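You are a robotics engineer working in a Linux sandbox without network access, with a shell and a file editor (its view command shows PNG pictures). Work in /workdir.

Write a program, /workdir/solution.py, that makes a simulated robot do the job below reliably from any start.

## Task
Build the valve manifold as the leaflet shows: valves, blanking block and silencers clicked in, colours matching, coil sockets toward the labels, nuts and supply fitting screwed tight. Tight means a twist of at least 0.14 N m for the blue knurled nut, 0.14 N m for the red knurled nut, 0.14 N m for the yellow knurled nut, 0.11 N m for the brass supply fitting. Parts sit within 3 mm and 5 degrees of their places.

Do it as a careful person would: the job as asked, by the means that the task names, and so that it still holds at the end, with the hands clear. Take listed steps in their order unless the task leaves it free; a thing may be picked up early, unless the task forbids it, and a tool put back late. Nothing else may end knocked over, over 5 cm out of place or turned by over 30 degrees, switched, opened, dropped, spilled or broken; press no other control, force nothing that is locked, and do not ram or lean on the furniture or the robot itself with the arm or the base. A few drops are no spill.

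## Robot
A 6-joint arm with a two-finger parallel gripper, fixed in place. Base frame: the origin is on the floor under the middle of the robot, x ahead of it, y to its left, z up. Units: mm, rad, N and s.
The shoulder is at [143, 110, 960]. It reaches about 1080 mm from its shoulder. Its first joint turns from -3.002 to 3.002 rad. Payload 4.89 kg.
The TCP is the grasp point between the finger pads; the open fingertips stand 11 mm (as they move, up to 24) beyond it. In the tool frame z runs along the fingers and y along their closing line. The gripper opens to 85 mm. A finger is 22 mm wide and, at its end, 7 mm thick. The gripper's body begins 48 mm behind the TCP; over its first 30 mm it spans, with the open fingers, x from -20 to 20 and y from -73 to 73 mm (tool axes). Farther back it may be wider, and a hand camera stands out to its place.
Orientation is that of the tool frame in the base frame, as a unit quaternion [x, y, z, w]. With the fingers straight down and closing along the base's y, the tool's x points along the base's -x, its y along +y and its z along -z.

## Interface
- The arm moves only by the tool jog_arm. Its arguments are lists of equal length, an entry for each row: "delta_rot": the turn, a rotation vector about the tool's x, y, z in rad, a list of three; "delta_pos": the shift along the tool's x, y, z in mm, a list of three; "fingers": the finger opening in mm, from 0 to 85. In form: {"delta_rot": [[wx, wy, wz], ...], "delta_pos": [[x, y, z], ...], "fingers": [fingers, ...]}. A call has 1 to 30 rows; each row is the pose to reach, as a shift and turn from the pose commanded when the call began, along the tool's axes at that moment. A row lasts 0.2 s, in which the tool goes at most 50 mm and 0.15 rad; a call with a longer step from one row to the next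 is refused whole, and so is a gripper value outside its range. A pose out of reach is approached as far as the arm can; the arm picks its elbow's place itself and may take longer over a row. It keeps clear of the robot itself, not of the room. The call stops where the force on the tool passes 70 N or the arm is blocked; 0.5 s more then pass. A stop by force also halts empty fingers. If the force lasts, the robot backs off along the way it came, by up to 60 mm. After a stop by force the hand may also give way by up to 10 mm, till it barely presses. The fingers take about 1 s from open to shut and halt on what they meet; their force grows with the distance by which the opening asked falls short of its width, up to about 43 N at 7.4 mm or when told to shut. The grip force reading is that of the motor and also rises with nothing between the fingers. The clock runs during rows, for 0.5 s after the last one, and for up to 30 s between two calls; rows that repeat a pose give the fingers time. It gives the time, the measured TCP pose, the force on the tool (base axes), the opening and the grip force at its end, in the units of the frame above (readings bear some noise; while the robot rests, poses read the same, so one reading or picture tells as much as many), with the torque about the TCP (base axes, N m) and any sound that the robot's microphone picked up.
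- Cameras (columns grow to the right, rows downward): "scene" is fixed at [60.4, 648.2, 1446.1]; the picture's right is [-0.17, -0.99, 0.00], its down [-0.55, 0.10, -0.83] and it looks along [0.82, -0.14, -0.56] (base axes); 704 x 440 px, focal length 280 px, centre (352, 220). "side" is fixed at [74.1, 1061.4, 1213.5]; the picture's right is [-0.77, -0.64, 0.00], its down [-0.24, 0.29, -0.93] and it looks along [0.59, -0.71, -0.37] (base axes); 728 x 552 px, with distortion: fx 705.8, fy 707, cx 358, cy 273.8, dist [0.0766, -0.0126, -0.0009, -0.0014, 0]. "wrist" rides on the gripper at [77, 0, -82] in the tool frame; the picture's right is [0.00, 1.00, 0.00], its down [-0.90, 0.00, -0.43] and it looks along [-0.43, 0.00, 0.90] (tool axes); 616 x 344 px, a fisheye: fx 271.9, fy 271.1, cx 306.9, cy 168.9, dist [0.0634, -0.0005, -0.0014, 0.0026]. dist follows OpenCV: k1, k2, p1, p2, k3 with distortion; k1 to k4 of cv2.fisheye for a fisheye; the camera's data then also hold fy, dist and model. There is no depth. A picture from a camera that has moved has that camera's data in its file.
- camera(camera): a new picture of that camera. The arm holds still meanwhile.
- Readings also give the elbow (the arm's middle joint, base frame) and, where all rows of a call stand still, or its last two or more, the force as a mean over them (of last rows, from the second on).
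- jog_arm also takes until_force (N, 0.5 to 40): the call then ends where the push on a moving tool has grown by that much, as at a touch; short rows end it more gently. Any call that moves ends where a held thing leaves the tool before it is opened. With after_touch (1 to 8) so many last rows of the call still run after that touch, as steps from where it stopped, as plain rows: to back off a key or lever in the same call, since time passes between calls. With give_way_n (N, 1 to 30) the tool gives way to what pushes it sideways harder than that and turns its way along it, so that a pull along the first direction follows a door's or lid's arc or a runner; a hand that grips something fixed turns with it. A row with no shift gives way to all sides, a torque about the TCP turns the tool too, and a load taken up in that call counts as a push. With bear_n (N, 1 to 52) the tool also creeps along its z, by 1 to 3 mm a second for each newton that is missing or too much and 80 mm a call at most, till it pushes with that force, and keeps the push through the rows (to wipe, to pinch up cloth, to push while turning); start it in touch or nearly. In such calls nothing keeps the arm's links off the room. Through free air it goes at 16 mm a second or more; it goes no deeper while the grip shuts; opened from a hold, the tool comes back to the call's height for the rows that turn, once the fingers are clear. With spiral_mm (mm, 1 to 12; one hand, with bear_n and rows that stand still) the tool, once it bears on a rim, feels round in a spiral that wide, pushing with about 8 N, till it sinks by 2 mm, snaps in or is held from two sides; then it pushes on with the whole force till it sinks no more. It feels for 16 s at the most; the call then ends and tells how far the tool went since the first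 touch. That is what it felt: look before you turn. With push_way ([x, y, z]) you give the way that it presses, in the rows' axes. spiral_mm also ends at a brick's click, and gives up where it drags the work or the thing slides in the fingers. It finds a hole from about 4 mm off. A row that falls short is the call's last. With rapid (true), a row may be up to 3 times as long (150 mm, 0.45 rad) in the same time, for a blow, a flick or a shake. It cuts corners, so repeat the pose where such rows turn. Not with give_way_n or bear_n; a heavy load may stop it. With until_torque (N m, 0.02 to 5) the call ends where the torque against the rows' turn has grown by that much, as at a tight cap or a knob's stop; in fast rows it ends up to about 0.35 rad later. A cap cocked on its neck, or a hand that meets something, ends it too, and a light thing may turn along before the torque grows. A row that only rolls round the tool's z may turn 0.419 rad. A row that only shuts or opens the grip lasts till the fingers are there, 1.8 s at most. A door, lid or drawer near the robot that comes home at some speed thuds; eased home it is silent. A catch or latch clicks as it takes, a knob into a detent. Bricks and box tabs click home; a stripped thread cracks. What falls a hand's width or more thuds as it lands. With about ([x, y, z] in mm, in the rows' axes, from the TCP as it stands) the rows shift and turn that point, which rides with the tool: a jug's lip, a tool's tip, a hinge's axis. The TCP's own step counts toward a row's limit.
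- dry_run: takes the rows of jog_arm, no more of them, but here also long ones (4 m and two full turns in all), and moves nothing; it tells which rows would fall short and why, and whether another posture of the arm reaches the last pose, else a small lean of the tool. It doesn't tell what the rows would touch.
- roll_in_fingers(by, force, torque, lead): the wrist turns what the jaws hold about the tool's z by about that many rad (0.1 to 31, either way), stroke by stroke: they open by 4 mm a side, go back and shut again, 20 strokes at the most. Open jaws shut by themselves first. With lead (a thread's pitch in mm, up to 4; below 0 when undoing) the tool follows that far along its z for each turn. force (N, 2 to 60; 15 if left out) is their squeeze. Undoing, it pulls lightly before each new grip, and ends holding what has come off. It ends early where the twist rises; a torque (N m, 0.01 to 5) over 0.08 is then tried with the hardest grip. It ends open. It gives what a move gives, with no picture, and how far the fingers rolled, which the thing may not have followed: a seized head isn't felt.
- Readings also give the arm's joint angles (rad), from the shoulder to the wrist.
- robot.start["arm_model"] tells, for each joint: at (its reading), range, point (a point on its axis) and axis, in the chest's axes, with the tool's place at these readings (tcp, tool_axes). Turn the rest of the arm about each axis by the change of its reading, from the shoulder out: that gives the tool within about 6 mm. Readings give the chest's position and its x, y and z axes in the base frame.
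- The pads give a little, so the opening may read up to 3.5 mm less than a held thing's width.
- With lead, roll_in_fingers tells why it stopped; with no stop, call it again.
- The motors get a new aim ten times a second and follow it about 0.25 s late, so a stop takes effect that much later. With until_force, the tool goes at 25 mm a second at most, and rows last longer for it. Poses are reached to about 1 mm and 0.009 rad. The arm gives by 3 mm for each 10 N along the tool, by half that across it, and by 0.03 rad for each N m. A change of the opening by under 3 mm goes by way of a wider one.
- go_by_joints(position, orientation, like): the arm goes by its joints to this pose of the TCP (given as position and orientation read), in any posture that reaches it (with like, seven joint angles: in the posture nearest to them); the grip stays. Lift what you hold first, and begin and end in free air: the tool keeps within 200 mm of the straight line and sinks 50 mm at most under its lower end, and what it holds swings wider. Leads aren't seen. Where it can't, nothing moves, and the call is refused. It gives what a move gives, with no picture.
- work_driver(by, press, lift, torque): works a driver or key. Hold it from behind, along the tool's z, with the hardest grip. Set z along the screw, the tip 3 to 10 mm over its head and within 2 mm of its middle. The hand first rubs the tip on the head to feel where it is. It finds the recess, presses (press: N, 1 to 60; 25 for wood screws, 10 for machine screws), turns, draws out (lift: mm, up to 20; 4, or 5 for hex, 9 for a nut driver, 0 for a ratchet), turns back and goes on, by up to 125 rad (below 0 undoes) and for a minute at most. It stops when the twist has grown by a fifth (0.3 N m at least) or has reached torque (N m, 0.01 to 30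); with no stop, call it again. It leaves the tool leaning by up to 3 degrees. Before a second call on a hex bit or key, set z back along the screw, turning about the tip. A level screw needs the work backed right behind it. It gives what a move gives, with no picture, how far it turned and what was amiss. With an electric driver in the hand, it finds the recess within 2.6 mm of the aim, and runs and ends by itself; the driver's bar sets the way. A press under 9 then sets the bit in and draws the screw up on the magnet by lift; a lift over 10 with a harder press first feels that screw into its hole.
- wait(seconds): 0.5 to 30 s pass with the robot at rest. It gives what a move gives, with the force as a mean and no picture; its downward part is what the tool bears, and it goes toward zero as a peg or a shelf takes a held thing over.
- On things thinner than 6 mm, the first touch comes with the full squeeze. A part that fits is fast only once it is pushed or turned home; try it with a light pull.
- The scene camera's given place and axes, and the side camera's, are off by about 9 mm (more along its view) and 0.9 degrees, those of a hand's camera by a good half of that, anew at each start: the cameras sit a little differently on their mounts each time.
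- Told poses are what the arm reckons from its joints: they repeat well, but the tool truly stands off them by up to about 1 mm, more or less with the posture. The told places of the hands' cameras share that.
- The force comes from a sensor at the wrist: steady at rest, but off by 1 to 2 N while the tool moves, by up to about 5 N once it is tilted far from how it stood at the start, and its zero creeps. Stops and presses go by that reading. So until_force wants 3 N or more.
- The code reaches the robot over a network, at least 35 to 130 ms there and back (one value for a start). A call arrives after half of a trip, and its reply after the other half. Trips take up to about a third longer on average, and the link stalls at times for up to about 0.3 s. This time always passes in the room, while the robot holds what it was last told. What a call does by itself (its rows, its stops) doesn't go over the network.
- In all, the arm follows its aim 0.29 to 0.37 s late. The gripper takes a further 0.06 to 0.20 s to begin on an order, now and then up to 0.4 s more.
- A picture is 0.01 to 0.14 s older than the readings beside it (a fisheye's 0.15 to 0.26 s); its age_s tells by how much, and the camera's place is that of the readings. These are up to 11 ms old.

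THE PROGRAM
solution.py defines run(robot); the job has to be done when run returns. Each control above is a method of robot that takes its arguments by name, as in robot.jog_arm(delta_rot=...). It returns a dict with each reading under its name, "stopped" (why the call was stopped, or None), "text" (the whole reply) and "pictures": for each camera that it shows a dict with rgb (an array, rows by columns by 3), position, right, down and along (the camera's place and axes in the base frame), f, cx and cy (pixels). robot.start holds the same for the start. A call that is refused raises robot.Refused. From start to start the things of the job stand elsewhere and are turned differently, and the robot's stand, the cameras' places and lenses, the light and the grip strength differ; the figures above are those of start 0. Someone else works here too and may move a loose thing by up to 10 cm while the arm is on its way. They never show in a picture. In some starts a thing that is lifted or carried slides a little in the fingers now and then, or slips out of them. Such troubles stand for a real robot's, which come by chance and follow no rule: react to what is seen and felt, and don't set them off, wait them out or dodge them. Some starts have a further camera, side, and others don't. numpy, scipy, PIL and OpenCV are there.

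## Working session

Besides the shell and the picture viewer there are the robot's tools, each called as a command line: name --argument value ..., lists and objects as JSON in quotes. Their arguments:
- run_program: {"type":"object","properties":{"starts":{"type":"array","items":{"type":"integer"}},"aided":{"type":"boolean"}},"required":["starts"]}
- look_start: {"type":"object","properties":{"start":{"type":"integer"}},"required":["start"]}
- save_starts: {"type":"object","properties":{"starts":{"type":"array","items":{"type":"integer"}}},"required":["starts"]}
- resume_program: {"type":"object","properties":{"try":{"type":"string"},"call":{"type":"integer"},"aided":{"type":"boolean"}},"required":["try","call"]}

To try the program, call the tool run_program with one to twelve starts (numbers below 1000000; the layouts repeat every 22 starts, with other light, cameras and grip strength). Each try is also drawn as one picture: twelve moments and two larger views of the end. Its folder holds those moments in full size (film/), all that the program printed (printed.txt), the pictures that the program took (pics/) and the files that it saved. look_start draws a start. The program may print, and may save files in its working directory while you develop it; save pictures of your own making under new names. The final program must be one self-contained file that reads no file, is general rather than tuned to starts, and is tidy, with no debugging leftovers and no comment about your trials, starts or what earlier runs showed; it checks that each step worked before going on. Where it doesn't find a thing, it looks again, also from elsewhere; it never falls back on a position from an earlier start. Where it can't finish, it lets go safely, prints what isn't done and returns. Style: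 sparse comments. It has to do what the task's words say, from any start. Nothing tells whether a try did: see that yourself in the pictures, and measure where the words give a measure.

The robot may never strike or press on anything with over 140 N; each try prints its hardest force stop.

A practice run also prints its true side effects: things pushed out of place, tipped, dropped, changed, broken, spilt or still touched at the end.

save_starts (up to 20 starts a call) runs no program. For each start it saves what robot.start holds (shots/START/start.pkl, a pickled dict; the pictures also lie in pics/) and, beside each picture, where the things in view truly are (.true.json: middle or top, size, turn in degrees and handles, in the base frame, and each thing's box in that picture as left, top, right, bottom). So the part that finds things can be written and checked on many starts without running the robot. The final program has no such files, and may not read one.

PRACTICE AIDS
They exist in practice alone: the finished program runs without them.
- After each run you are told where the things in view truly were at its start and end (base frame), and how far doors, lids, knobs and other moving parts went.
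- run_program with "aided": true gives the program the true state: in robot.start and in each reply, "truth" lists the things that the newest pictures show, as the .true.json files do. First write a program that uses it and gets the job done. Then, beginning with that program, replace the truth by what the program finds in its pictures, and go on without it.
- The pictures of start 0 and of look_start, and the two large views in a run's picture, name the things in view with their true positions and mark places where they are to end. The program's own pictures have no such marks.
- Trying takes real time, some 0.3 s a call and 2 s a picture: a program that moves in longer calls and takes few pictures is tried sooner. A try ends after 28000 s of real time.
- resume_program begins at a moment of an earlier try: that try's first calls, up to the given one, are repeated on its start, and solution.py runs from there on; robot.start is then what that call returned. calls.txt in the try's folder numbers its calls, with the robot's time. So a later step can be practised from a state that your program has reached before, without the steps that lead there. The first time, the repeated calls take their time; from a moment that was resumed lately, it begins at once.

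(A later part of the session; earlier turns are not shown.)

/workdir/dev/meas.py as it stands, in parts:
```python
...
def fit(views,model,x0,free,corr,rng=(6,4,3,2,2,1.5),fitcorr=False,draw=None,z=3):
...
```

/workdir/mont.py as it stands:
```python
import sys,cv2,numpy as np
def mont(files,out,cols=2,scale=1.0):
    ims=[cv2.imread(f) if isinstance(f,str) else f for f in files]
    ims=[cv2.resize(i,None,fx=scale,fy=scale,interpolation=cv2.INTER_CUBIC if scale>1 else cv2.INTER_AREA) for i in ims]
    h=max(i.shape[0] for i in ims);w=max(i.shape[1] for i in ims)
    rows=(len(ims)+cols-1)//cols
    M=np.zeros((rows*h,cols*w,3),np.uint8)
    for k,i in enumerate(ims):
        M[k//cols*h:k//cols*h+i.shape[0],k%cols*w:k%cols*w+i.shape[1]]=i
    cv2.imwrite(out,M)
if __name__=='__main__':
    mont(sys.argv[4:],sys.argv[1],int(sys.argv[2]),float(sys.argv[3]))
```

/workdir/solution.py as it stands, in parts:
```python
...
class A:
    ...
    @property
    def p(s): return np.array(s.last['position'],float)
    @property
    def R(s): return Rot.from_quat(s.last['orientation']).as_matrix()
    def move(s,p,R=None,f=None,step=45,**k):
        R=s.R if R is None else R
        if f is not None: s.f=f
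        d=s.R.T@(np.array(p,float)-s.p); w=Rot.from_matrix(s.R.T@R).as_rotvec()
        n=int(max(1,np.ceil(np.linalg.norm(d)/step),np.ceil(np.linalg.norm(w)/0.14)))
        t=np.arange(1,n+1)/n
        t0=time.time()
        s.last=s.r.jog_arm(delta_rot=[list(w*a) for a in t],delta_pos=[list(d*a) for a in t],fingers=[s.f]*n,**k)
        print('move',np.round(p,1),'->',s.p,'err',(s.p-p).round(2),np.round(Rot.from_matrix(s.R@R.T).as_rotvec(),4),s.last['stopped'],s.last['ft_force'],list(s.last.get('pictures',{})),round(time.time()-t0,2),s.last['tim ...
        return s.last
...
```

View /workdir/v/a.png

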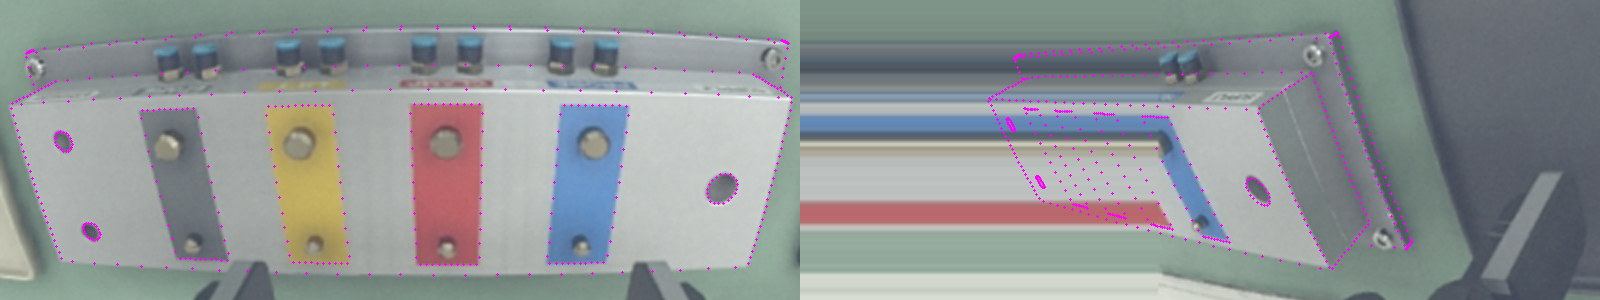

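```bash
cd /workdir; cat > dev/t3.py <<'E'
import sys; sys.path.insert(0,'dev'); sys.path.insert(0,'.')
from meas import *
from mont import mont
S=pickle.load(open('runs/004_start17/shots.pkl','rb'))
m=pickle.load(open('dev/man17.pkl','rb')); corr=np.array([m['c%d'%i] for i in range(6)])
D=[62]
def valve(x):
    return [('box',0,0,x['w'],x['l'],0,x['h']),('box',0,x['l']/2-x['lt']/2,x['w'],x['lt'],x['h']-1,x['lh']),('cyl',0,x['sy'],x['sr'],x['h'],x['sh']),('cyl',0,x['sy'],x['tr'],x['sh'],x['th']),('circ',0,x['dy'],x['dr'],x['h']+.5)]
x=dict(x=511,y=329,z=740,yaw=-76,w=24,l=64,h=26,lt=4,lh=32,sy=12,sr=5,sh=54,tr=4,th=64,dy=-24,dr=3.5)
fit([S[i] for i in (9,10,11,12,1,3,8)],valve,x,'x y yaw w l h lt lh sy sr sh tr th dy dr'.split(),corr,rng=(4,3,2,1.5),draw=D)
D=D[:5]
def coil(x):
    return [('box',0,x['by'],x['w'],x['l'],0,x['h']),('box',0,x['by']-x['l']/2-x['sl']/2,x['sw'],x['sl'],x['s0'],x['s1']),('circ',0,x['hy'],x['hr'],x['h'])]
x=dict(x=444,y=164,z=740,yaw=79,w=24,l=30,h=28,by=5,sl=10,sw=18,s0=6,s1=24,hy=5,hr=5.5)
fit([S[i] for i in (12,13,14,9)],coil,x,'x y yaw w l h sl sw s0 s1 hy hr'.split(),corr,rng=(4,3,2,1.5),draw=D)
def blank(x):
    return [('box',0,0,x['w'],x['l'],0,x['h']),('rect',0,x['ly'],x['lw'],x['ll'],x['h'])]
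x=dict(x=610,y=549,z=744,yaw=111,w=24,l=64,h=18,ly=-22,lw=20,ll=9)
fit([S[i] for i in (18,17,6,9)],blank,x,'x y yaw w l h ly lw ll'.split(),corr,rng=(4,3,2,1.5),draw=D)
D=D[:10]
def nut(x):
    return [('cyl',0,0,x['r'],0,x['h']),('circ',0,0,x['hr'],x['h'])]
x=dict(x=433,y=-2,z=740,yaw=0,r=11,h=12,hr=4.5)
fit([S[i] for i in (14,12,13)],nut,x,'x y r h hr'.split(),corr,rng=(3,2,1.5),draw=D)
D=D[:11]
def sil(x):
    return [('cyl',0,0,x['r0'],0,x['h0']),('cyl',0,0,x['r1'],x['h0'],x['h1']),('cyl',0,0,x['r2'],x['h1'],x['h2'])]
x=dict(x=451,y=84,z=740,yaw=0,r0=4,h0=12,r1=8,h1=16,r2=7.5,h2=42)
fit([S[i] for i in (14,13,12,9)],sil,x,'x y r0 h0 r1 h1 r2 h2'.split(),corr,rng=(3,2,1.5),draw=D)
D=D[:13]
def fitg(x):
    return [('cyl',0,0,x['r0'],0,x['h0']),('cyl',0,0,x['r1'],x['h0'],x['h1']),('cyl',0,0,x['r2'],x['h1'],x['h2']),('circ',0,0,x['hr'],x['h2'])]
x=dict(x=771,y=50,z=740,yaw=0,r0=6,h0=8,r1=11,h1=24,r2=8,h2=29,hr=4)
fit([S[i] for i in (15,16,21,13,7,6)],fitg,x,'x y r0 h0 r1 h1 r2 h2 hr'.split(),corr,rng=(3,2,1.5),draw=D)
mont(D[1:16],'v/a.png',5,1)
E
python3 dev/t3.py
```

```text
{'x': 510.6, 'y': 329.88, 'yaw': -75.25, 'w': 23.73, 'l': 64.42, 'h': 25.1, 'lt': 4.7, 'lh': 32.29, 'sy': 12.21, 'sr': 4.79, 'sh': 50.88, 'tr': 3.05, 'th': 63.45, 'dy': -24.25, 'dr': 3.58} n 1412 mad 0.41
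{'x': 443.62, 'y': 164.64, 'yaw': 78.6, 'w': 24.13, 'l': 30.26, 'h': 26.43, 'sl': 10.11, 'sw': 17.94, 's0': 10.35, 's1': 24.48, 'hy': 4.88, 'hr': 5.54} n 523 mad 0.48
{'x': 609.14, 'y': 550.74, 'yaw': 110.69, 'w': 23.71, 'l': 63.56, 'h': 18.5, 'ly': -20.07, 'lw': 20.45, 'll': 8.24} n 403 mad 0.35
{'x': 431.27, 'y': -1.11, 'r': 10.61, 'h': 12.57, 'hr': 4.3} n 164 mad 0.3
{'x': 449.97, 'y': 84.67, 'r0': 3.34, 'h0': 11.24, 'r1': 7.74, 'h1': 17.28, 'r2': 7.41, 'h2': 43.76} n 310 mad 0.51
{'x': 769.35, 'y': 50.18, 'r0': 4.39, 'h0': 9.91, 'r1': 10.9, 'h1': 24.39, 'r2': 7.07, 'h2': 29.8, 'hr': 3.73} n 527 mad 0.32
```

View /workdir/v/a.png

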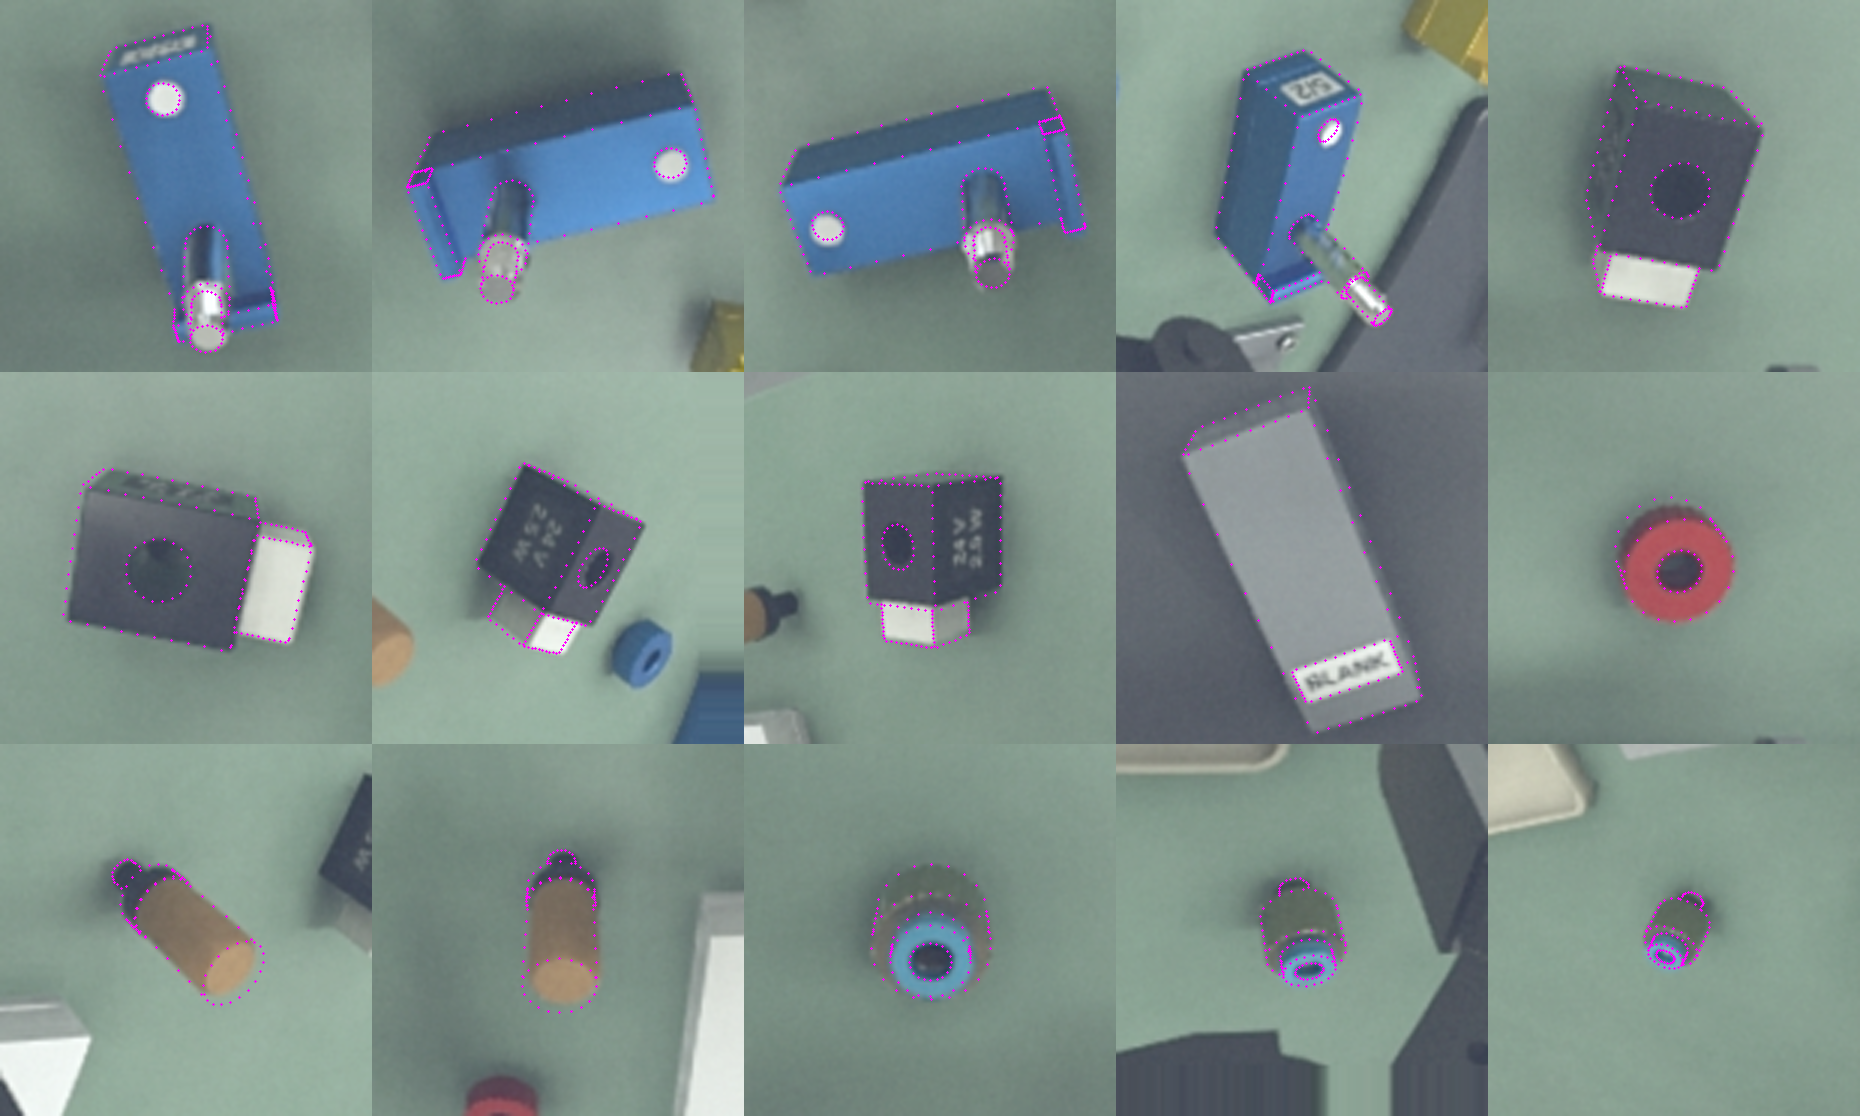

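```bash
cd /workdir; cat > dev/xl.py <<'E'
import numpy as np, pickle, time, os, sys
from scipy.spatial.transform import Rotation as Rot
def down(yaw):
    return Rot.from_euler('z',yaw).as_matrix()@np.diag([-1.,1,-1])
STD=('time_s','position','orientation','ft_','grip_w','finger_f','joint','elbow','chest')
class A:
    def __init__(s,robot):
        s.r=robot; s.last=robot.start; s.f=85; s.shots=[]
    @property
    def p(s): return np.array(s.last['position'],float)
    @property
    def R(s): return Rot.from_quat(s.last['orientation']).as_matrix()
    def rep(s,tag):
        l=s.last
        print(tag,l['position'],'F',l['ft_force'],'T',l['ft_torque'],'w',l['grip_width'],l['finger_force'],'t',l['time_s'],l['stopped'] or '',[x for x in l['text'].split('\n') if not x.startswith(STD)] or '',[k for k in l if not k.startswith(STD+('text','stopped','truth','pictures'))] or '')
    def move(s,p,R=None,f=None,step=45,hold=2,q=False,**k):
        R=s.R if R is None else R
        if f is not None: s.f=f
        d=s.R.T@(np.array(p,float)-s.p); w=Rot.from_matrix(s.R.T@R).as_rotvec()
        n=int(max(1,np.ceil(np.linalg.norm(d)/step),np.ceil(np.linalg.norm(w)/0.14)))
        t=np.r_[np.arange(1,n+1)/n,np.ones(hold)][:30]; n=len(t)
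        s.last=s.r.jog_arm(delta_rot=[list(w*a) for a in t],delta_pos=[list(d*a) for a in t],fingers=[s.f]*n,**k)
        if not q: s.rep('move err %s %s'%((s.p-p).round(1),np.round(Rot.from_matrix(s.R@R.T).as_rotvec(),3)))
        return s.last
    def still(s,n=1,f=None,**k):
        if f is not None: s.f=f
        s.last=s.r.jog_arm(delta_rot=[[0,0,0]]*n,delta_pos=[[0,0,0]]*n,fingers=[s.f]*n,**k); s.rep('still %s %s'%(s.f,k))
    def roll(s,**k):
        s.last=s.r.roll_in_fingers(**k); s.rep('roll %s'%k)
    def shot(s,tag,cam='wrist'):
        r=s.r.camera(camera=cam)
        s.shots.append(dict(tag=tag,pic=r['pictures'][cam],p=s.p,R=s.R,w=s.last['grip_width'],truth=r.get('truth')))
        pickle.dump(s.shots,open('shots.pkl','wb'))
        return r
    def truth(s,name):
        r=s.shot(name,'side')
        for t in r['truth']:
            if name in t['name']: print('  TRUE',t)
    def pick(s,p,yaw,f=45):
        s.move([s.p[0],s.p[1],900],q=True); s.move([p[0],p[1],900],down(yaw),f=f,q=True); s.move(p,down(yaw)); s.still(f=0); s.move([p[0],p[1],900],q=True)
E
cat dev/xl.py > solution.py; cat >> solution.py <<'E'
def run(robot):
    a=A(robot)
    a.move([540,120,850],down(0))
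    for f in (85,65,45,30,22,0):
        a.still(f=f); a.move([540,130,775],down(0)); a.shot('f%d'%f) if f in (0,45,22) else 0
        a.move([540,130,740],step=3,hold=0,until_force=3) if f not in(85,65) else None
        a.move([540,130,790],q=True)
    M=np.array([645,235])
    a.pick([771,50,775],0)
    a.move([645,235+124,830],down(0)); a.shot('fit held')
    a.move([645,235+124,815],down(0))
    a.move([645,235+124,795],step=2,hold=0,until_force=4)
    a.still(3,bear_n=8,spiral_mm=3)
    a.shot('fit on')
    a.roll(by=6.28,force=15,lead=1.0)
    a.truth('supply')
    a.roll(by=25,force=15,lead=1.0,torque=0.2)
    a.truth('supply')
    a.move(a.p+[0,0,60])
    a.shot('after')
E
```

```text
(no output)
```

run_program --starts '[17]' --aided true

```text
start 17: the program ran to its end; ended at 136 s after 43 calls; force stops 0; side effects: none; picture: runs/005_start17/film.png
truly, at the start (base frame, mm): black solenoid coil middle [620.0, -211.0, 754.0], turned -86.0 degrees; black solenoid coil middle [444.0, 164.0, 754.0], turned 79.0 degrees; black solenoid coil middle [650.0, 1.0, 758.0], turned 35.0 degrees; blue air valve middle [511.0, 329.0, 772.0], turned -76.0 degrees; blue knurled nut middle [482.0, 246.0, 746.0], turned 86.0 degrees; red air valve middle [451.0, 494.0, 772.0], turned -75.0 degrees; red knurled nut middle [433.0, -2.0, 746.0], turned -84.0 degrees; yellow air valve middle [442.0, 393.0, 772.0], turned -102.0 degrees; yellow knurled nut middle [447.0, -95.0, 746.0], turned 70.0 degrees; grey blanking block middle [610.0, 549.0, 753.0], turned 111.0 degrees; bronze silencer middle [848.0, -181.0, 761.0], turned -85.0 degrees; bronze silencer middle [451.0, 84.0, 761.0], turned -154.0 degrees; brass supply fitting middle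 [771.0, 50.0, 754.0], turned -134.0 degrees; white fitting block middle [505.0, -5.0, 749.0], turned -90.0 degrees; leaflet middle [840.0, 350.0, 873.0], turned -86.0 degrees; cream coil tray middle [640.0, -55.0, 745.0], turned -90.0 degrees
truly, at the end (base frame, mm): black solenoid coil middle [620.0, -211.0, 754.0], turned -86.0 degrees; black solenoid coil middle [444.0, 164.0, 754.0], turned 79.0 degrees; black solenoid coil middle [650.0, 1.0, 758.0], turned 35.0 degrees; blue air valve middle [511.0, 329.0, 772.0], turned -76.0 degrees; blue knurled nut middle [482.0, 246.0, 746.0], turned 86.0 degrees; red air valve middle [451.0, 494.0, 772.0], turned -75.0 degrees; red knurled nut middle [433.0, -2.0, 746.0], turned -84.0 degrees; yellow air valve middle [442.0, 393.0, 772.0], turned -102.0 degrees; yellow knurled nut middle [447.0, -95.0, 746.0], turned 70.0 degrees; grey blanking block middle [610.0, 549.0, 753.0], turned 111.0 degrees; bronze silencer middle [848.0, -181.0, 761.0], turned -85.0 degrees; bronze silencer middle [451.0, 84.0, 761.0], turned -154.0 degrees; brass supply fitting middle [643.0, 361.0, 787.0], turned -40.0 degrees; leaflet middle [840.0, 350.0, 873.0], turned -86.0 degrees; black valve tray middle [603.0, 516.0, 745.0], turned -90.0 degrees; white fitting block middle [505.0, -5.0, 749.0], turned -90.0 degrees
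on the row's line, as far along as the tool got"] 
move err [ 0.6 -0.4  1.1] [0. 0. 0.] [771.6, 49.6, 776.1] F [-0.2, -0.1, 1.0] T [0.11, -0.02, 0.01] w 45.6 0.6 t 40.9  ['mean force: [0.31, 0.24, 0.45]'] ['mean force']
still 0 {} [771.8, 50.0, 775.3] F [-0.1, -0.5, -0.3] T [0.08, -0.03, 0.02] w 27.0 32.0 t 42.5  ['mean force: [-0.18, -0.14, 0.24]'] ['mean force']
move err [ 0.3  0.1 -0.4] [ 0.004 -0.004  0.   ] [645.3, 359.1, 829.6] F [0.0, 0.7, -0.1] T [-0.09, 0.0, 0.0] w 27.0 31.4 t 47.1  ['mean force: [0.02, 1.07, -0.37]'] ['mean force']
move err [0.4 0.4 0.3] [-0.004  0.     0.   ] [645.4, 359.4, 815.3] F [-0.3, -0.2, -0.1] T [0.02, -0.05, 0.01] w 27.0 32.0 t 48.6  ['mean force: [-0.24, -0.01, -0.42]'] ['mean force']
move err [ 0.   0.6 16.6] [ 0.    -0.002  0.   ] [645.0, 359.6, 811.6] F [-0.6, 0.5, 1.1] T [-0.04, -0.13, -0.01] w 27.0 32.1 t 50.1 stopped in row 5: the force on the tool changed by as much as was asked; the commanded pose now lies on the row's line, as far along as the tool got ["stopped in row 5: the force on the tool changed by as much as was asked; the commanded pose now lies on the row's line, as far along as the tool got"] 
still 0 {'bear_n': 8, 'spiral_mm': 3} [641.4, 359.5, 811.0] F [1.2, -2.6, 7.9] T [-0.03, -0.03, -0.02] w 27.0 31.5 t 67.5  ['mean force: [-0.06, -0.05, 7.32]', 'the tool went since the first touch: [-3.2, -0.1, -0.2]'] ['mean force', 'the tool went since the first touch']
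roll {'by': 6.28, 'force': 15, 'lead': 1.0} [641.3, 363.8, 811.2] F [-0.5, -0.1, -0.7] T [0.02, -0.08, -0.01] w 39.9 0.0 t 111.3  ['mean force: [0.19, 0.0, 0.04]', 'fingers rolled: 6.283', 'strokes: 4'] ['mean force', 'fingers rolled', 'strokes']
  TRUE {'name': 'brass supply fitting', 'centre': [644.0, 363.0, 786.0], 'size': [22.0, 22.0, 29.0], 'yaw': -179.0, 'tilt': 101, 'foot_top_z': [771.0, 802.0]}
roll {'by': 25, 'force': 15, 'lead': 1.0, 'torque': 0.2} [641.4, 364.3, 821.5] F [-0.4, 0.7, -0.1] T [-0.07, -0.04, -0.01] w 0.0 25.8 t 134.1 the grip shut on nothing ['mean force: [-0.47, 0.91, 2.34]', 'fingers rolled: 3.84', 'strokes: 2', 'stopped: the grip shut on nothing'] ['mean force', 'fingers rolled', 'strokes']
  TRUE {'name': 'brass supply fitting', 'centre': [641.0, 362.0, 787.0], 'size': [22.0, 22.0, 29.0], 'yaw': -40.0, 'tilt': 90, 'foot_top_z': [771.0, 802.0]}
move err [ 0.3 -0.1  0.5] [0. 0. 0.] [641.7, 364.2, 882.0] F [-0.2, 0.0, -1.3] T [0.01, -0.04, -0.03] w 0.0 25.8 t 135.9  ['mean force: [-0.24, 0.12, -0.42]'] ['mean force']
```

```bash
cd /workdir; cat $(ls -d runs/* | tail -1)/printed.txt | head -24
```

```text
move err [-0.4  0.2 -0.3] [0. 0. 0.] [539.6, 120.2, 849.7] F [-0.5, 0.1, -0.4] T [-0.01, -0.06, 0.01] w 85.1 0.0 t 2.2  ['mean force: [0.13, -0.01, -0.6]'] ['mean force']
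still 85 {} [539.6, 120.3, 849.9] F [-0.8, 0.1, -0.2] T [-0.03, -0.1, 0.01] w 85.1 0.0 t 3.2  ['mean force: [-0.64, 0.11, -0.5]'] ['mean force']
move err [ 0.5  0.  -0.4] [0. 0. 0.] [540.5, 130.0, 774.6] F [0.1, -0.1, 0.2] T [0.01, 0.0, 0.01] w 85.1 0.0 t 4.8  ['mean force: [0.6, -0.03, -0.23]'] ['mean force']
still 65 {} [540.3, 130.1, 790.3] F [-0.2, -0.1, 0.2] T [0.02, -0.05, -0.02] w 65.4 0.0 t 7.5  ['mean force: [-0.17, -0.22, 0.16]'] ['mean force']
move err [-0.1 -0.2  0.2] [0. 0. 0.] [539.9, 129.8, 775.2] F [-0.2, 0.5, 0.3] T [-0.07, -0.03, 0.01] w 65.4 0.0 t 8.9  ['mean force: [0.1, 0.24, 0.44]'] ['mean force']
still 45 {} [539.5, 129.6, 789.6] F [0.2, -0.3, -0.5] T [0.05, 0.01, -0.01] w 45.2 0.0 t 11.7  ['mean force: [0.02, -0.3, -0.43]'] ['mean force']
move err [-0.1  0.6  0.5] [0. 0. 0.] [539.9, 130.6, 775.5] F [0.0, 0.4, 0.4] T [-0.04, 0.01, 0.0] w 45.2 0.1 t 13.1  ['mean force: [0.42, 0.37, 0.01]'] ['mean force']
move err [ 0.5  0.5 21.9] [0. 0. 0.] [540.5, 130.5, 761.9] F [-0.4, -0.3, 1.0] T [0.04, -0.06, -0.01] w 45.2 0.1 t 15.3 stopped in row 7: the force on the tool changed by as much as was asked; the commanded pose now lies on the row's line, as far along as the tool got ["stopped in row 7: the force on the tool changed by as much as was asked; the commanded pose now lies on the row's line, as far along as the tool got"] 
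still 30 {} [539.8, 129.6, 789.9] F [0.3, 0.2, -0.6] T [-0.02, 0.03, -0.02] w 30.4 0.0 t 18.1  ['mean force: [0.29, 0.08, -0.64]'] ['mean force']
move err [ 0.1 -0.6 -0.1] [0. 0. 0.] [540.1, 129.4, 774.9] F [-0.5, -0.5, 0.0] T [0.07, -0.07, 0.0] w 30.4 0.0 t 19.4  ['mean force: [0.04, -0.25, -0.01]'] ['mean force']
move err [ 0.2 -0.1 23.6] [0. 0. 0.] [540.2, 129.9, 763.6] F [-0.5, 0.2, 0.2] T [0.02, -0.07, 0.02] w 30.4 0.0 t 21.4 stopped in row 6: the force on the tool changed by as much as was asked; the commanded pose now lies on the row's line, as far along as the tool got ["stopped in row 6: the force on the tool changed by as much as was asked; the commanded pose now lies on the row's line, as far along as the tool got"] 
still 22 {} [540.0, 130.5, 789.8] F [0.2, -0.5, -0.5] T [0.08, 0.02, -0.01] w 22.4 0.0 t 24.0  ['mean force: [0.23, -0.4, -0.54]'] ['mean force']
move err [-0.1 -0.6 -0.1] [0. 0. 0.] [539.9, 129.4, 774.9] F [0.2, 0.5, -0.4] T [-0.07, 0.01, -0.01] w 22.4 0.0 t 25.4  ['mean force: [0.31, 0.44, -0.35]'] ['mean force']
move err [-0.1 -0.6 24. ] [0. 0. 0.] [539.9, 129.4, 764.0] F [-0.1, 0.0, 0.6] T [0.01, -0.03, 0.0] w 22.4 0.1 t 27.4 stopped in row 6: the force on the tool changed by as much as was asked; the commanded pose now lies on the row's line, as far along as the tool got ["stopped in row 6: the force on the tool changed by as much as was asked; the commanded pose now lies on the row's line, as far along as the tool got"] 
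still 0 {} [539.9, 130.6, 790.2] F [0.5, -0.5, -0.1] T [0.06, 0.08, -0.01] w 0.0 23.4 t 30.1  ['mean force: [0.56, -0.4, -0.38]'] ['mean force']
move err [-0.2 -0.2 -0.2] [0. 0. 0.] [539.8, 129.8, 774.8] F [0.4, 0.5, 0.5] T [-0.07, 0.04, 0.0] w 0.0 23.5 t 31.6  ['mean force: [0.22, 0.47, 0.14]'] ['mean force']
move err [ 0.2 -0.3 24. ] [0. 0. 0.] [540.2, 129.7, 764.0] F [0.5, 0.7, 0.4] T [-0.08, 0.05, 0.01] w 0.0 23.3 t 33.5 stopped in row 6: the force on the tool changed by as much as was asked; the commanded pose now lies on the row's line, as far along as the tool got ["stopped in row 6: the force on the tool changed by as much as was asked; the commanded pose now lies on the row's line, as far along as the tool got"] 
move err [ 0.6 -0.4  1.1] [0. 0. 0.] [771.6, 49.6, 776.1] F [-0.2, -0.1, 1.0] T [0.11, -0.02, 0.01] w 45.6 0.6 t 40.9  ['mean force: [0.31, 0.24, 0.45]'] ['mean force']
still 0 {} [771.8, 50.0, 775.3] F [-0.1, -0.5, -0.3] T [0.08, -0.03, 0.02] w 27.0 32.0 t 42.5  ['mean force: [-0.18, -0.14, 0.24]'] ['mean force']
move err [ 0.3  0.1 -0.4] [ 0.004 -0.004  0.   ] [645.3, 359.1, 829.6] F [0.0, 0.7, -0.1] T [-0.09, 0.0, 0.0] w 27.0 31.4 t 47.1  ['mean force: [0.02, 1.07, -0.37]'] ['mean force']
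move err [0.4 0.4 0.3] [-0.004  0.     0.   ] [645.4, 359.4, 815.3] F [-0.3, -0.2, -0.1] T [0.02, -0.05, 0.01] w 27.0 32.0 t 48.6  ['mean force: [-0.24, -0.01, -0.42]'] ['mean force']
move err [ 0.   0.6 16.6] [ 0.    -0.002  0.   ] [645.0, 359.6, 811.6] F [-0.6, 0.5, 1.1] T [-0.04, -0.13, -0.01] w 27.0 32.1 t 50.1 stopped in row 5: the force on the tool changed by as much as was asked; the commanded pose now lies on the row's line, as far along as the tool got ["stopped in row 5: the force on the tool changed by as much as was asked; the commanded pose now lies on the row's line, as far along as the tool got"] 
still 0 {'bear_n': 8, 'spiral_mm': 3} [641.4, 359.5, 811.0] F [1.2, -2.6, 7.9] T [-0.03, -0.03, -0.02] w 27.0 31.5 t 67.5  ['mean force: [-0.06, -0.05, 7.32]', 'the tool went since the first touch: [-3.2, -0.1, -0.2]'] ['mean force', 'the tool went since the first touch']
roll {'by': 6.28, 'force': 15, 'lead': 1.0} [641.3, 363.8, 811.2] F [-0.5, -0.1, -0.7] T [0.02, -0.08, -0.01] w 39.9 0.0 t 111.3  ['mean force: [0.19, 0.0, 0.04]', 'fingers rolled: 6.283', 'strokes: 4'] ['mean force', 'fingers rolled', 'strokes']
```

```bash
cd /workdir; python3 - <<'E'
import pickle,cv2
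from mont import mont
S=pickle.load(open('runs/005_start17/shots.pkl','rb'))
print([s['tag'] for s in S])
for s in S[:4]:
    print([ (t['centre'],t['tilt']) for t in s['truth'] if 'supply' in t['name']])
mont([S[i]['pic']['rgb'][120:,130:470,::-1].copy() for i in (0,1,2,3,4,7)],'v/a.png',3,1.8)
E
```

```text
['f45', 'f22', 'f0', 'fit held', 'fit on', 'supply', 'supply', 'after']
[([771.0, 50.0, 754.0], 0)]
[([771.0, 50.0, 754.0], 0)]
[([771.0, 50.0, 754.0], 0)]
[([646.0, 362.0, 807.0], 58)]
```

View /workdir/v/a.png

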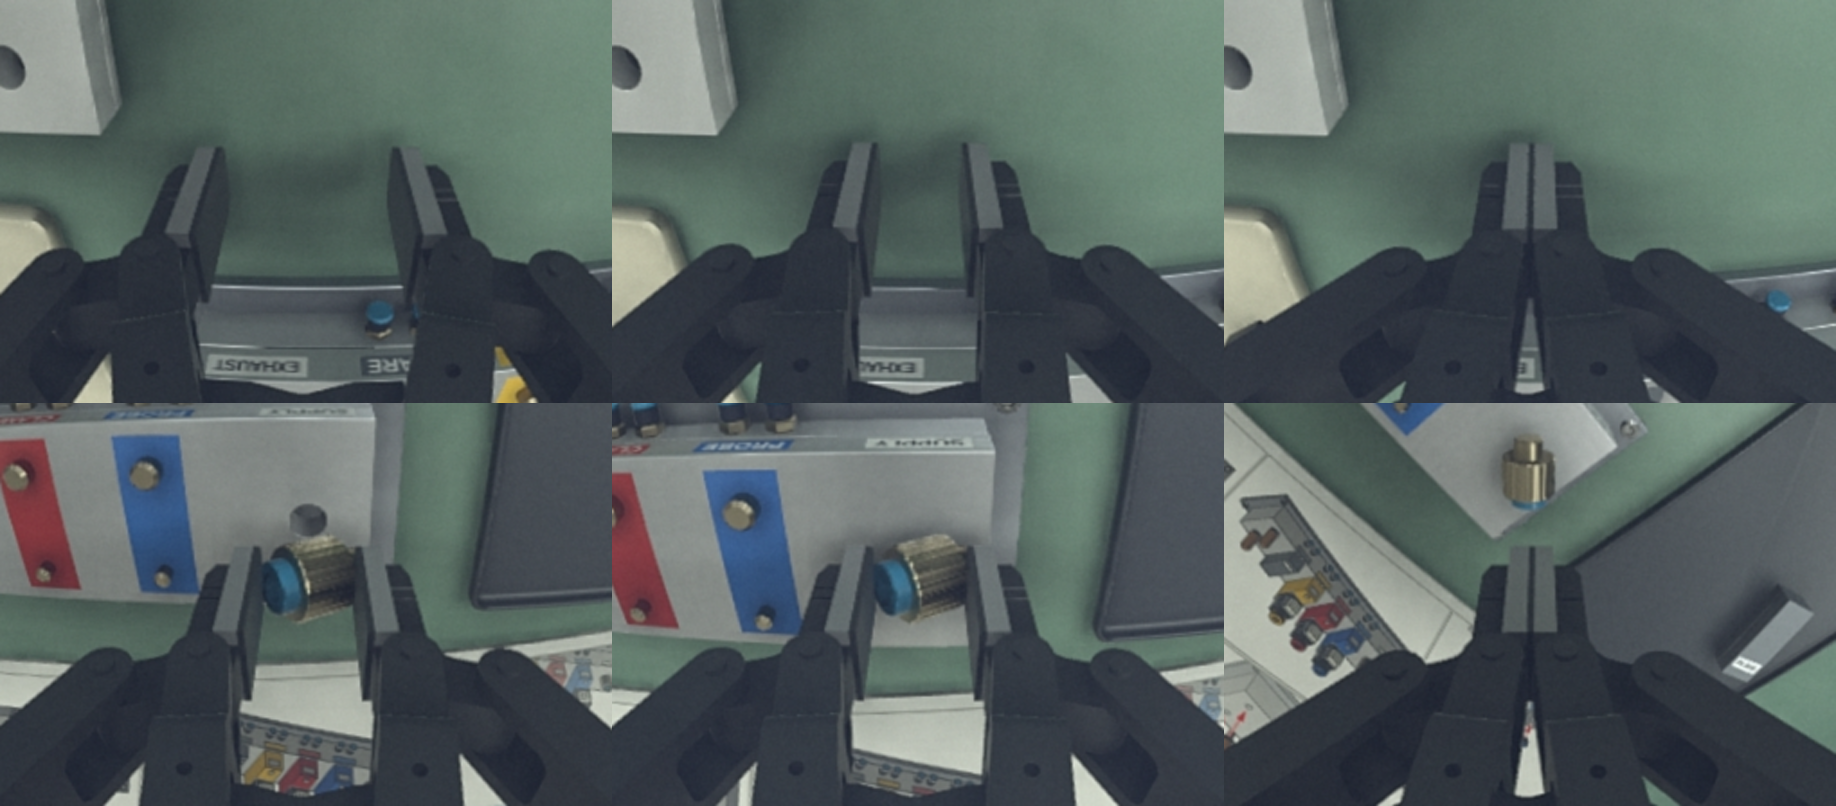

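```bash
cd /workdir; cat >> dev/xl.py <<'E'
    def close(s,fs):
        s.f=fs[-1]; n=len(fs)
        s.last=s.r.jog_arm(delta_rot=[[0,0,0]]*n,delta_pos=[[0,0,0]]*n,fingers=fs); s.rep('close')
E
cat dev/xl.py > solution.py; cat >> solution.py <<'E'
def run(robot):
    a=A(robot)
    a.move([771,50,820],down(0),f=45)
    a.shot('pre'); a.truth('supply')
    a.move([771,50,775],down(0))
    a.shot('down'); a.truth('supply')
    a.close([40,36,32,29])
    a.shot('half')
    a.close([26,26,23,23,20,20,17,14,0])
    a.shot('shut'); a.truth('supply')
E
```

```text
(no output)
```

resume_program --try "runs/005_start17" --call 29 --aided true

```text
start 17: the program ran to its end; ended at 49 s after 11 calls; force stops 0; side effects: supply fitting is still touched; picture: runs/006_start17/film.png
truly, at the start (base frame, mm): black solenoid coil middle [620.0, -211.0, 754.0], turned -86.0 degrees; black solenoid coil middle [444.0, 164.0, 754.0], turned 79.0 degrees; black solenoid coil middle [650.0, 1.0, 758.0], turned 35.0 degrees; blue air valve middle [511.0, 329.0, 772.0], turned -76.0 degrees; blue knurled nut middle [482.0, 246.0, 746.0], turned 86.0 degrees; red air valve middle [451.0, 494.0, 772.0], turned -75.0 degrees; red knurled nut middle [433.0, -2.0, 746.0], turned -84.0 degrees; yellow air valve middle [442.0, 393.0, 772.0], turned -102.0 degrees; yellow knurled nut middle [447.0, -95.0, 746.0], turned 70.0 degrees; grey blanking block middle [610.0, 549.0, 753.0], turned 111.0 degrees; bronze silencer middle [848.0, -181.0, 761.0], turned -85.0 degrees; bronze silencer middle [451.0, 84.0, 761.0], turned -154.0 degrees; brass supply fitting middle [771.0, 50.0, 754.0], turned -134.0 degrees; white fitting block middle [505.0, -5.0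, 749.0], turned -90.0 degrees; leaflet middle [840.0, 350.0, 873.0], turned -86.0 degrees; cream coil tray middle [640.0, -55.0, 745.0], turned -90.0 degrees
truly, at the end (base frame, mm): black solenoid coil middle [620.0, -211.0, 754.0], turned -86.0 degrees; black solenoid coil middle [444.0, 164.0, 754.0], turned 79.0 degrees; black solenoid coil middle [650.0, 1.0, 758.0], turned 35.0 degrees; blue air valve middle [511.0, 329.0, 772.0], turned -76.0 degrees; blue knurled nut middle [482.0, 246.0, 746.0], turned 86.0 degrees; red air valve middle [451.0, 494.0, 772.0], turned -75.0 degrees; red knurled nut middle [433.0, -2.0, 746.0], turned -84.0 degrees; yellow air valve middle [442.0, 393.0, 772.0], turned -102.0 degrees; yellow knurled nut middle [447.0, -95.0, 746.0], turned 70.0 degrees; grey blanking block middle [610.0, 549.0, 753.0], turned 111.0 degrees; bronze silencer middle [848.0, -181.0, 761.0], turned -85.0 degrees; bronze silencer middle [451.0, 84.0, 761.0], turned -154.0 degrees; brass supply fitting middle [773.0, 51.0, 751.0], turned 179.0 degrees; cream coil tray middle [640.0, -55.0, 745.0], turned -90.0 degrees; white fitting block middle [505.0, -5.0, 749.0], turned -90.0 degrees; leaflet middle [840.0, 350.0, 873.0], turned -86.0 degrees
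move err [-0.8 -0.3 -0.8] [-0.002  0.     0.   ] [770.2, 49.7, 819.2] F [0.1, -0.3, -0.9] T [0.05, 0.0, -0.01] w 45.2 0.1 t 42.3  ['mean force: [-0.57, -0.03, -0.2]'] ['mean force']
  TRUE {'name': 'brass supply fitting', 'centre': [772.0, 57.0, 751.0], 'size': [22.0, 22.0, 29.0], 'yaw': 173.0, 'tilt': 90, 'foot_top_z': [735.0, 766.0]}
move err [ 0.7  0.1 -0.3] [-0.002  0.     0.   ] [771.7, 50.1, 774.7] F [0.1, 0.3, 0.7] T [-0.04, -0.01, 0.01] w 45.2 0.2 t 44.0  ['mean force: [0.32, 0.11, -0.21]'] ['mean force']
  TRUE {'name': 'brass supply fitting', 'centre': [772.0, 57.0, 751.0], 'size': [22.0, 22.0, 29.0], 'yaw': 173.0, 'tilt': 90, 'foot_top_z': [735.0, 766.0]}
close [771.6, 50.3, 775.1] F [0.0, -0.6, 0.3] T [0.07, 0.0, 0.0] w 29.6 2.0 t 46.0  ['mean force: [0.07, -0.05, 0.61]'] ['mean force']
close [771.6, 50.2, 775.2] F [0.0, 0.2, 0.6] T [-0.03, 0.0, 0.0] w 29.3 30.8 t 49.2  ['mean force: [0.08, -0.04, 0.35]'] ['mean force']
  TRUE {'name': 'brass supply fitting', 'centre': [773.0, 51.0, 751.0], 'size': [22.0, 22.0, 29.0], 'yaw': 179.0, 'tilt': 90, 'foot_top_z': [735.0, 766.0]}
```

```bash
cd /workdir; sed -n 24,34p runs/005_start17/calls.txt; python3 - <<'E'
import pickle,cv2
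from mont import mont
S=pickle.load(open('runs/006_start17/shots.pkl','rb'))
print([s['tag'] for s in S])
mont([S[i]['pic']['rgb'][120:,130:470,::-1].copy() for i in (0,2,5)],'v/a.png',3,1.5)
E
```

```text
24 31.7 s camera
25 33.5 s jog_arm
26 34.9 s jog_arm
27 36.7 s jog_arm
28 39.1 s jog_arm
29 40.9 s jog_arm
30 42.5 s jog_arm
31 44.3 s jog_arm
32 47.1 s jog_arm
33 47.2 s camera
34 48.6 s jog_arm
['pre', 'supply', 'down', 'supply', 'half', 'shut', 'supply']
```

View /workdir/v/a.png

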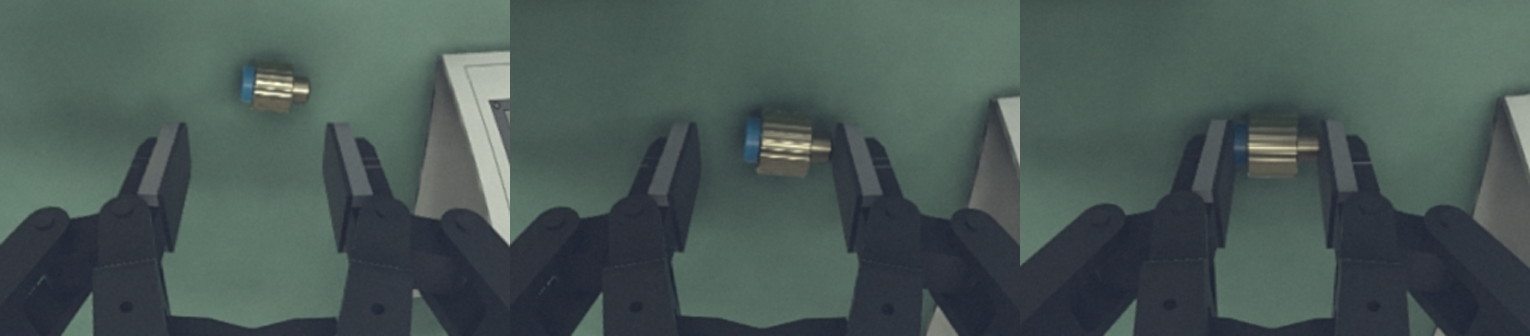

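```bash
cd /workdir; cat dev/xl.py > solution.py; cat >> solution.py <<'E'
def run(robot):
    a=A(robot); a.f=45
    a.shot('pre'); a.truth('supply')
    for z in (850,820,800,790):
        a.move([771,50,z],down(0),f=45,q=True); print(z); a.truth('supply')
E
```

```text
(no output)
```

resume_program --try "runs/005_start17" --call 28 --aided true

```text
start 17: the program ran to its end; ended at 46 s after 10 calls; force stops 0; side effects: none; picture: runs/007_start17/film.png
truly, at the start (base frame, mm): black solenoid coil middle [620.0, -211.0, 754.0], turned -86.0 degrees; black solenoid coil middle [444.0, 164.0, 754.0], turned 79.0 degrees; black solenoid coil middle [650.0, 1.0, 758.0], turned 35.0 degrees; blue air valve middle [511.0, 329.0, 772.0], turned -76.0 degrees; blue knurled nut middle [482.0, 246.0, 746.0], turned 86.0 degrees; red air valve middle [451.0, 494.0, 772.0], turned -75.0 degrees; red knurled nut middle [433.0, -2.0, 746.0], turned -84.0 degrees; yellow air valve middle [442.0, 393.0, 772.0], turned -102.0 degrees; yellow knurled nut middle [447.0, -95.0, 746.0], turned 70.0 degrees; grey blanking block middle [610.0, 549.0, 753.0], turned 111.0 degrees; bronze silencer middle [848.0, -181.0, 761.0], turned -85.0 degrees; bronze silencer middle [451.0, 84.0, 761.0], turned -154.0 degrees; brass supply fitting middle [771.0, 50.0, 754.0], turned -134.0 degrees; white fitting block middle [505.0, -5.0, 749.0], turned -90.0 degrees; leaflet middle [840.0, 350.0, 873.0], turned -86.0 degrees; cream coil tray middle [640.0, -55.0, 745.0], turned -90.0 degrees
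truly, at the end (base frame, mm): black solenoid coil middle [620.0, -211.0, 754.0], turned -86.0 degrees; black solenoid coil middle [444.0, 164.0, 754.0], turned 79.0 degrees; black solenoid coil middle [650.0, 1.0, 758.0], turned 35.0 degrees; blue air valve middle [511.0, 329.0, 772.0], turned -76.0 degrees; blue knurled nut middle [482.0, 246.0, 746.0], turned 86.0 degrees; red air valve middle [451.0, 494.0, 772.0], turned -75.0 degrees; red knurled nut middle [433.0, -2.0, 746.0], turned -84.0 degrees; yellow air valve middle [442.0, 393.0, 772.0], turned -102.0 degrees; yellow knurled nut middle [447.0, -95.0, 746.0], turned 70.0 degrees; grey blanking block middle [610.0, 549.0, 753.0], turned 111.0 degrees; bronze silencer middle [848.0, -181.0, 761.0], turned -85.0 degrees; bronze silencer middle [451.0, 84.0, 761.0], turned -154.0 degrees; brass supply fitting middle [776.0, 112.0, 754.0], turned -134.0 degrees; cream coil tray middle [640.0, -55.0, 745.0], turned -90.0 degrees; white fitting block middle [505.0, -5.0, 749.0], turned -90.0 degrees; leaflet middle [840.0, 350.0, 873.0], turned -86.0 degrees
  TRUE {'name': 'brass supply fitting', 'centre': [771.0, 50.0, 754.0], 'size': [22.0, 22.0, 29.0], 'yaw': -134.0, 'tilt': 0, 'foot_top_z': [740.0, 769.0]}
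850
  TRUE {'name': 'brass supply fitting', 'centre': [771.0, 50.0, 754.0], 'size': [22.0, 22.0, 29.0], 'yaw': -134.0, 'tilt': 0, 'foot_top_z': [740.0, 769.0]}
820
  TRUE {'name': 'brass supply fitting', 'centre': [776.0, 112.0, 754.0], 'size': [22.0, 22.0, 29.0], 'yaw': -134.0, 'tilt': 0, 'foot_top_z': [740.0, 769.0]}
800
  TRUE {'name': 'brass supply fitting', 'centre': [776.0, 112.0, 754.0], 'size': [22.0, 22.0, 29.0], 'yaw': -134.0, 'tilt': 0, 'foot_top_z': [740.0, 769.0]}
790
  TRUE {'name': 'brass supply fitting', 'centre': [776.0, 112.0, 754.0], 'size': [22.0, 22.0, 29.0], 'yaw': -134.0, 'tilt': 0, 'foot_top_z': [740.0, 769.0]}
```

```bash
cd /workdir; cat dev/xl.py > solution.py; cat >> solution.py <<'E'
def run(robot):
    a=A(robot); a.f=45
    a.move([771,50,850],q=True)
    a.move([776,112,850],down(1.57),q=True)
    a.move([776,112,775],down(1.57))
    a.close([40,36,32,29,26,23,20,17,14,0])
    a.move([776,112,880],q=True); a.truth('supply')
    a.move([645,235+124,880],down(0),q=True)
    a.move([645,235+124,830],down(0)); a.shot('fit held')
    a.move([645,235+124,815],down(0))
    a.move([645,235+124,795],step=2,hold=0,until_force=4)
    a.truth('supply')
    a.still(3,bear_n=8,spiral_mm=3)
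    a.shot('fit on');a.truth('supply')
    a.roll(by=6.28,force=15,lead=1.0)
    a.truth('supply')
    a.roll(by=25,force=15,lead=1.0,torque=0.2)
    a.truth('supply')
    a.move(a.p+[0,0,60])
    a.shot('after')
E
```

```text
(no output)
```

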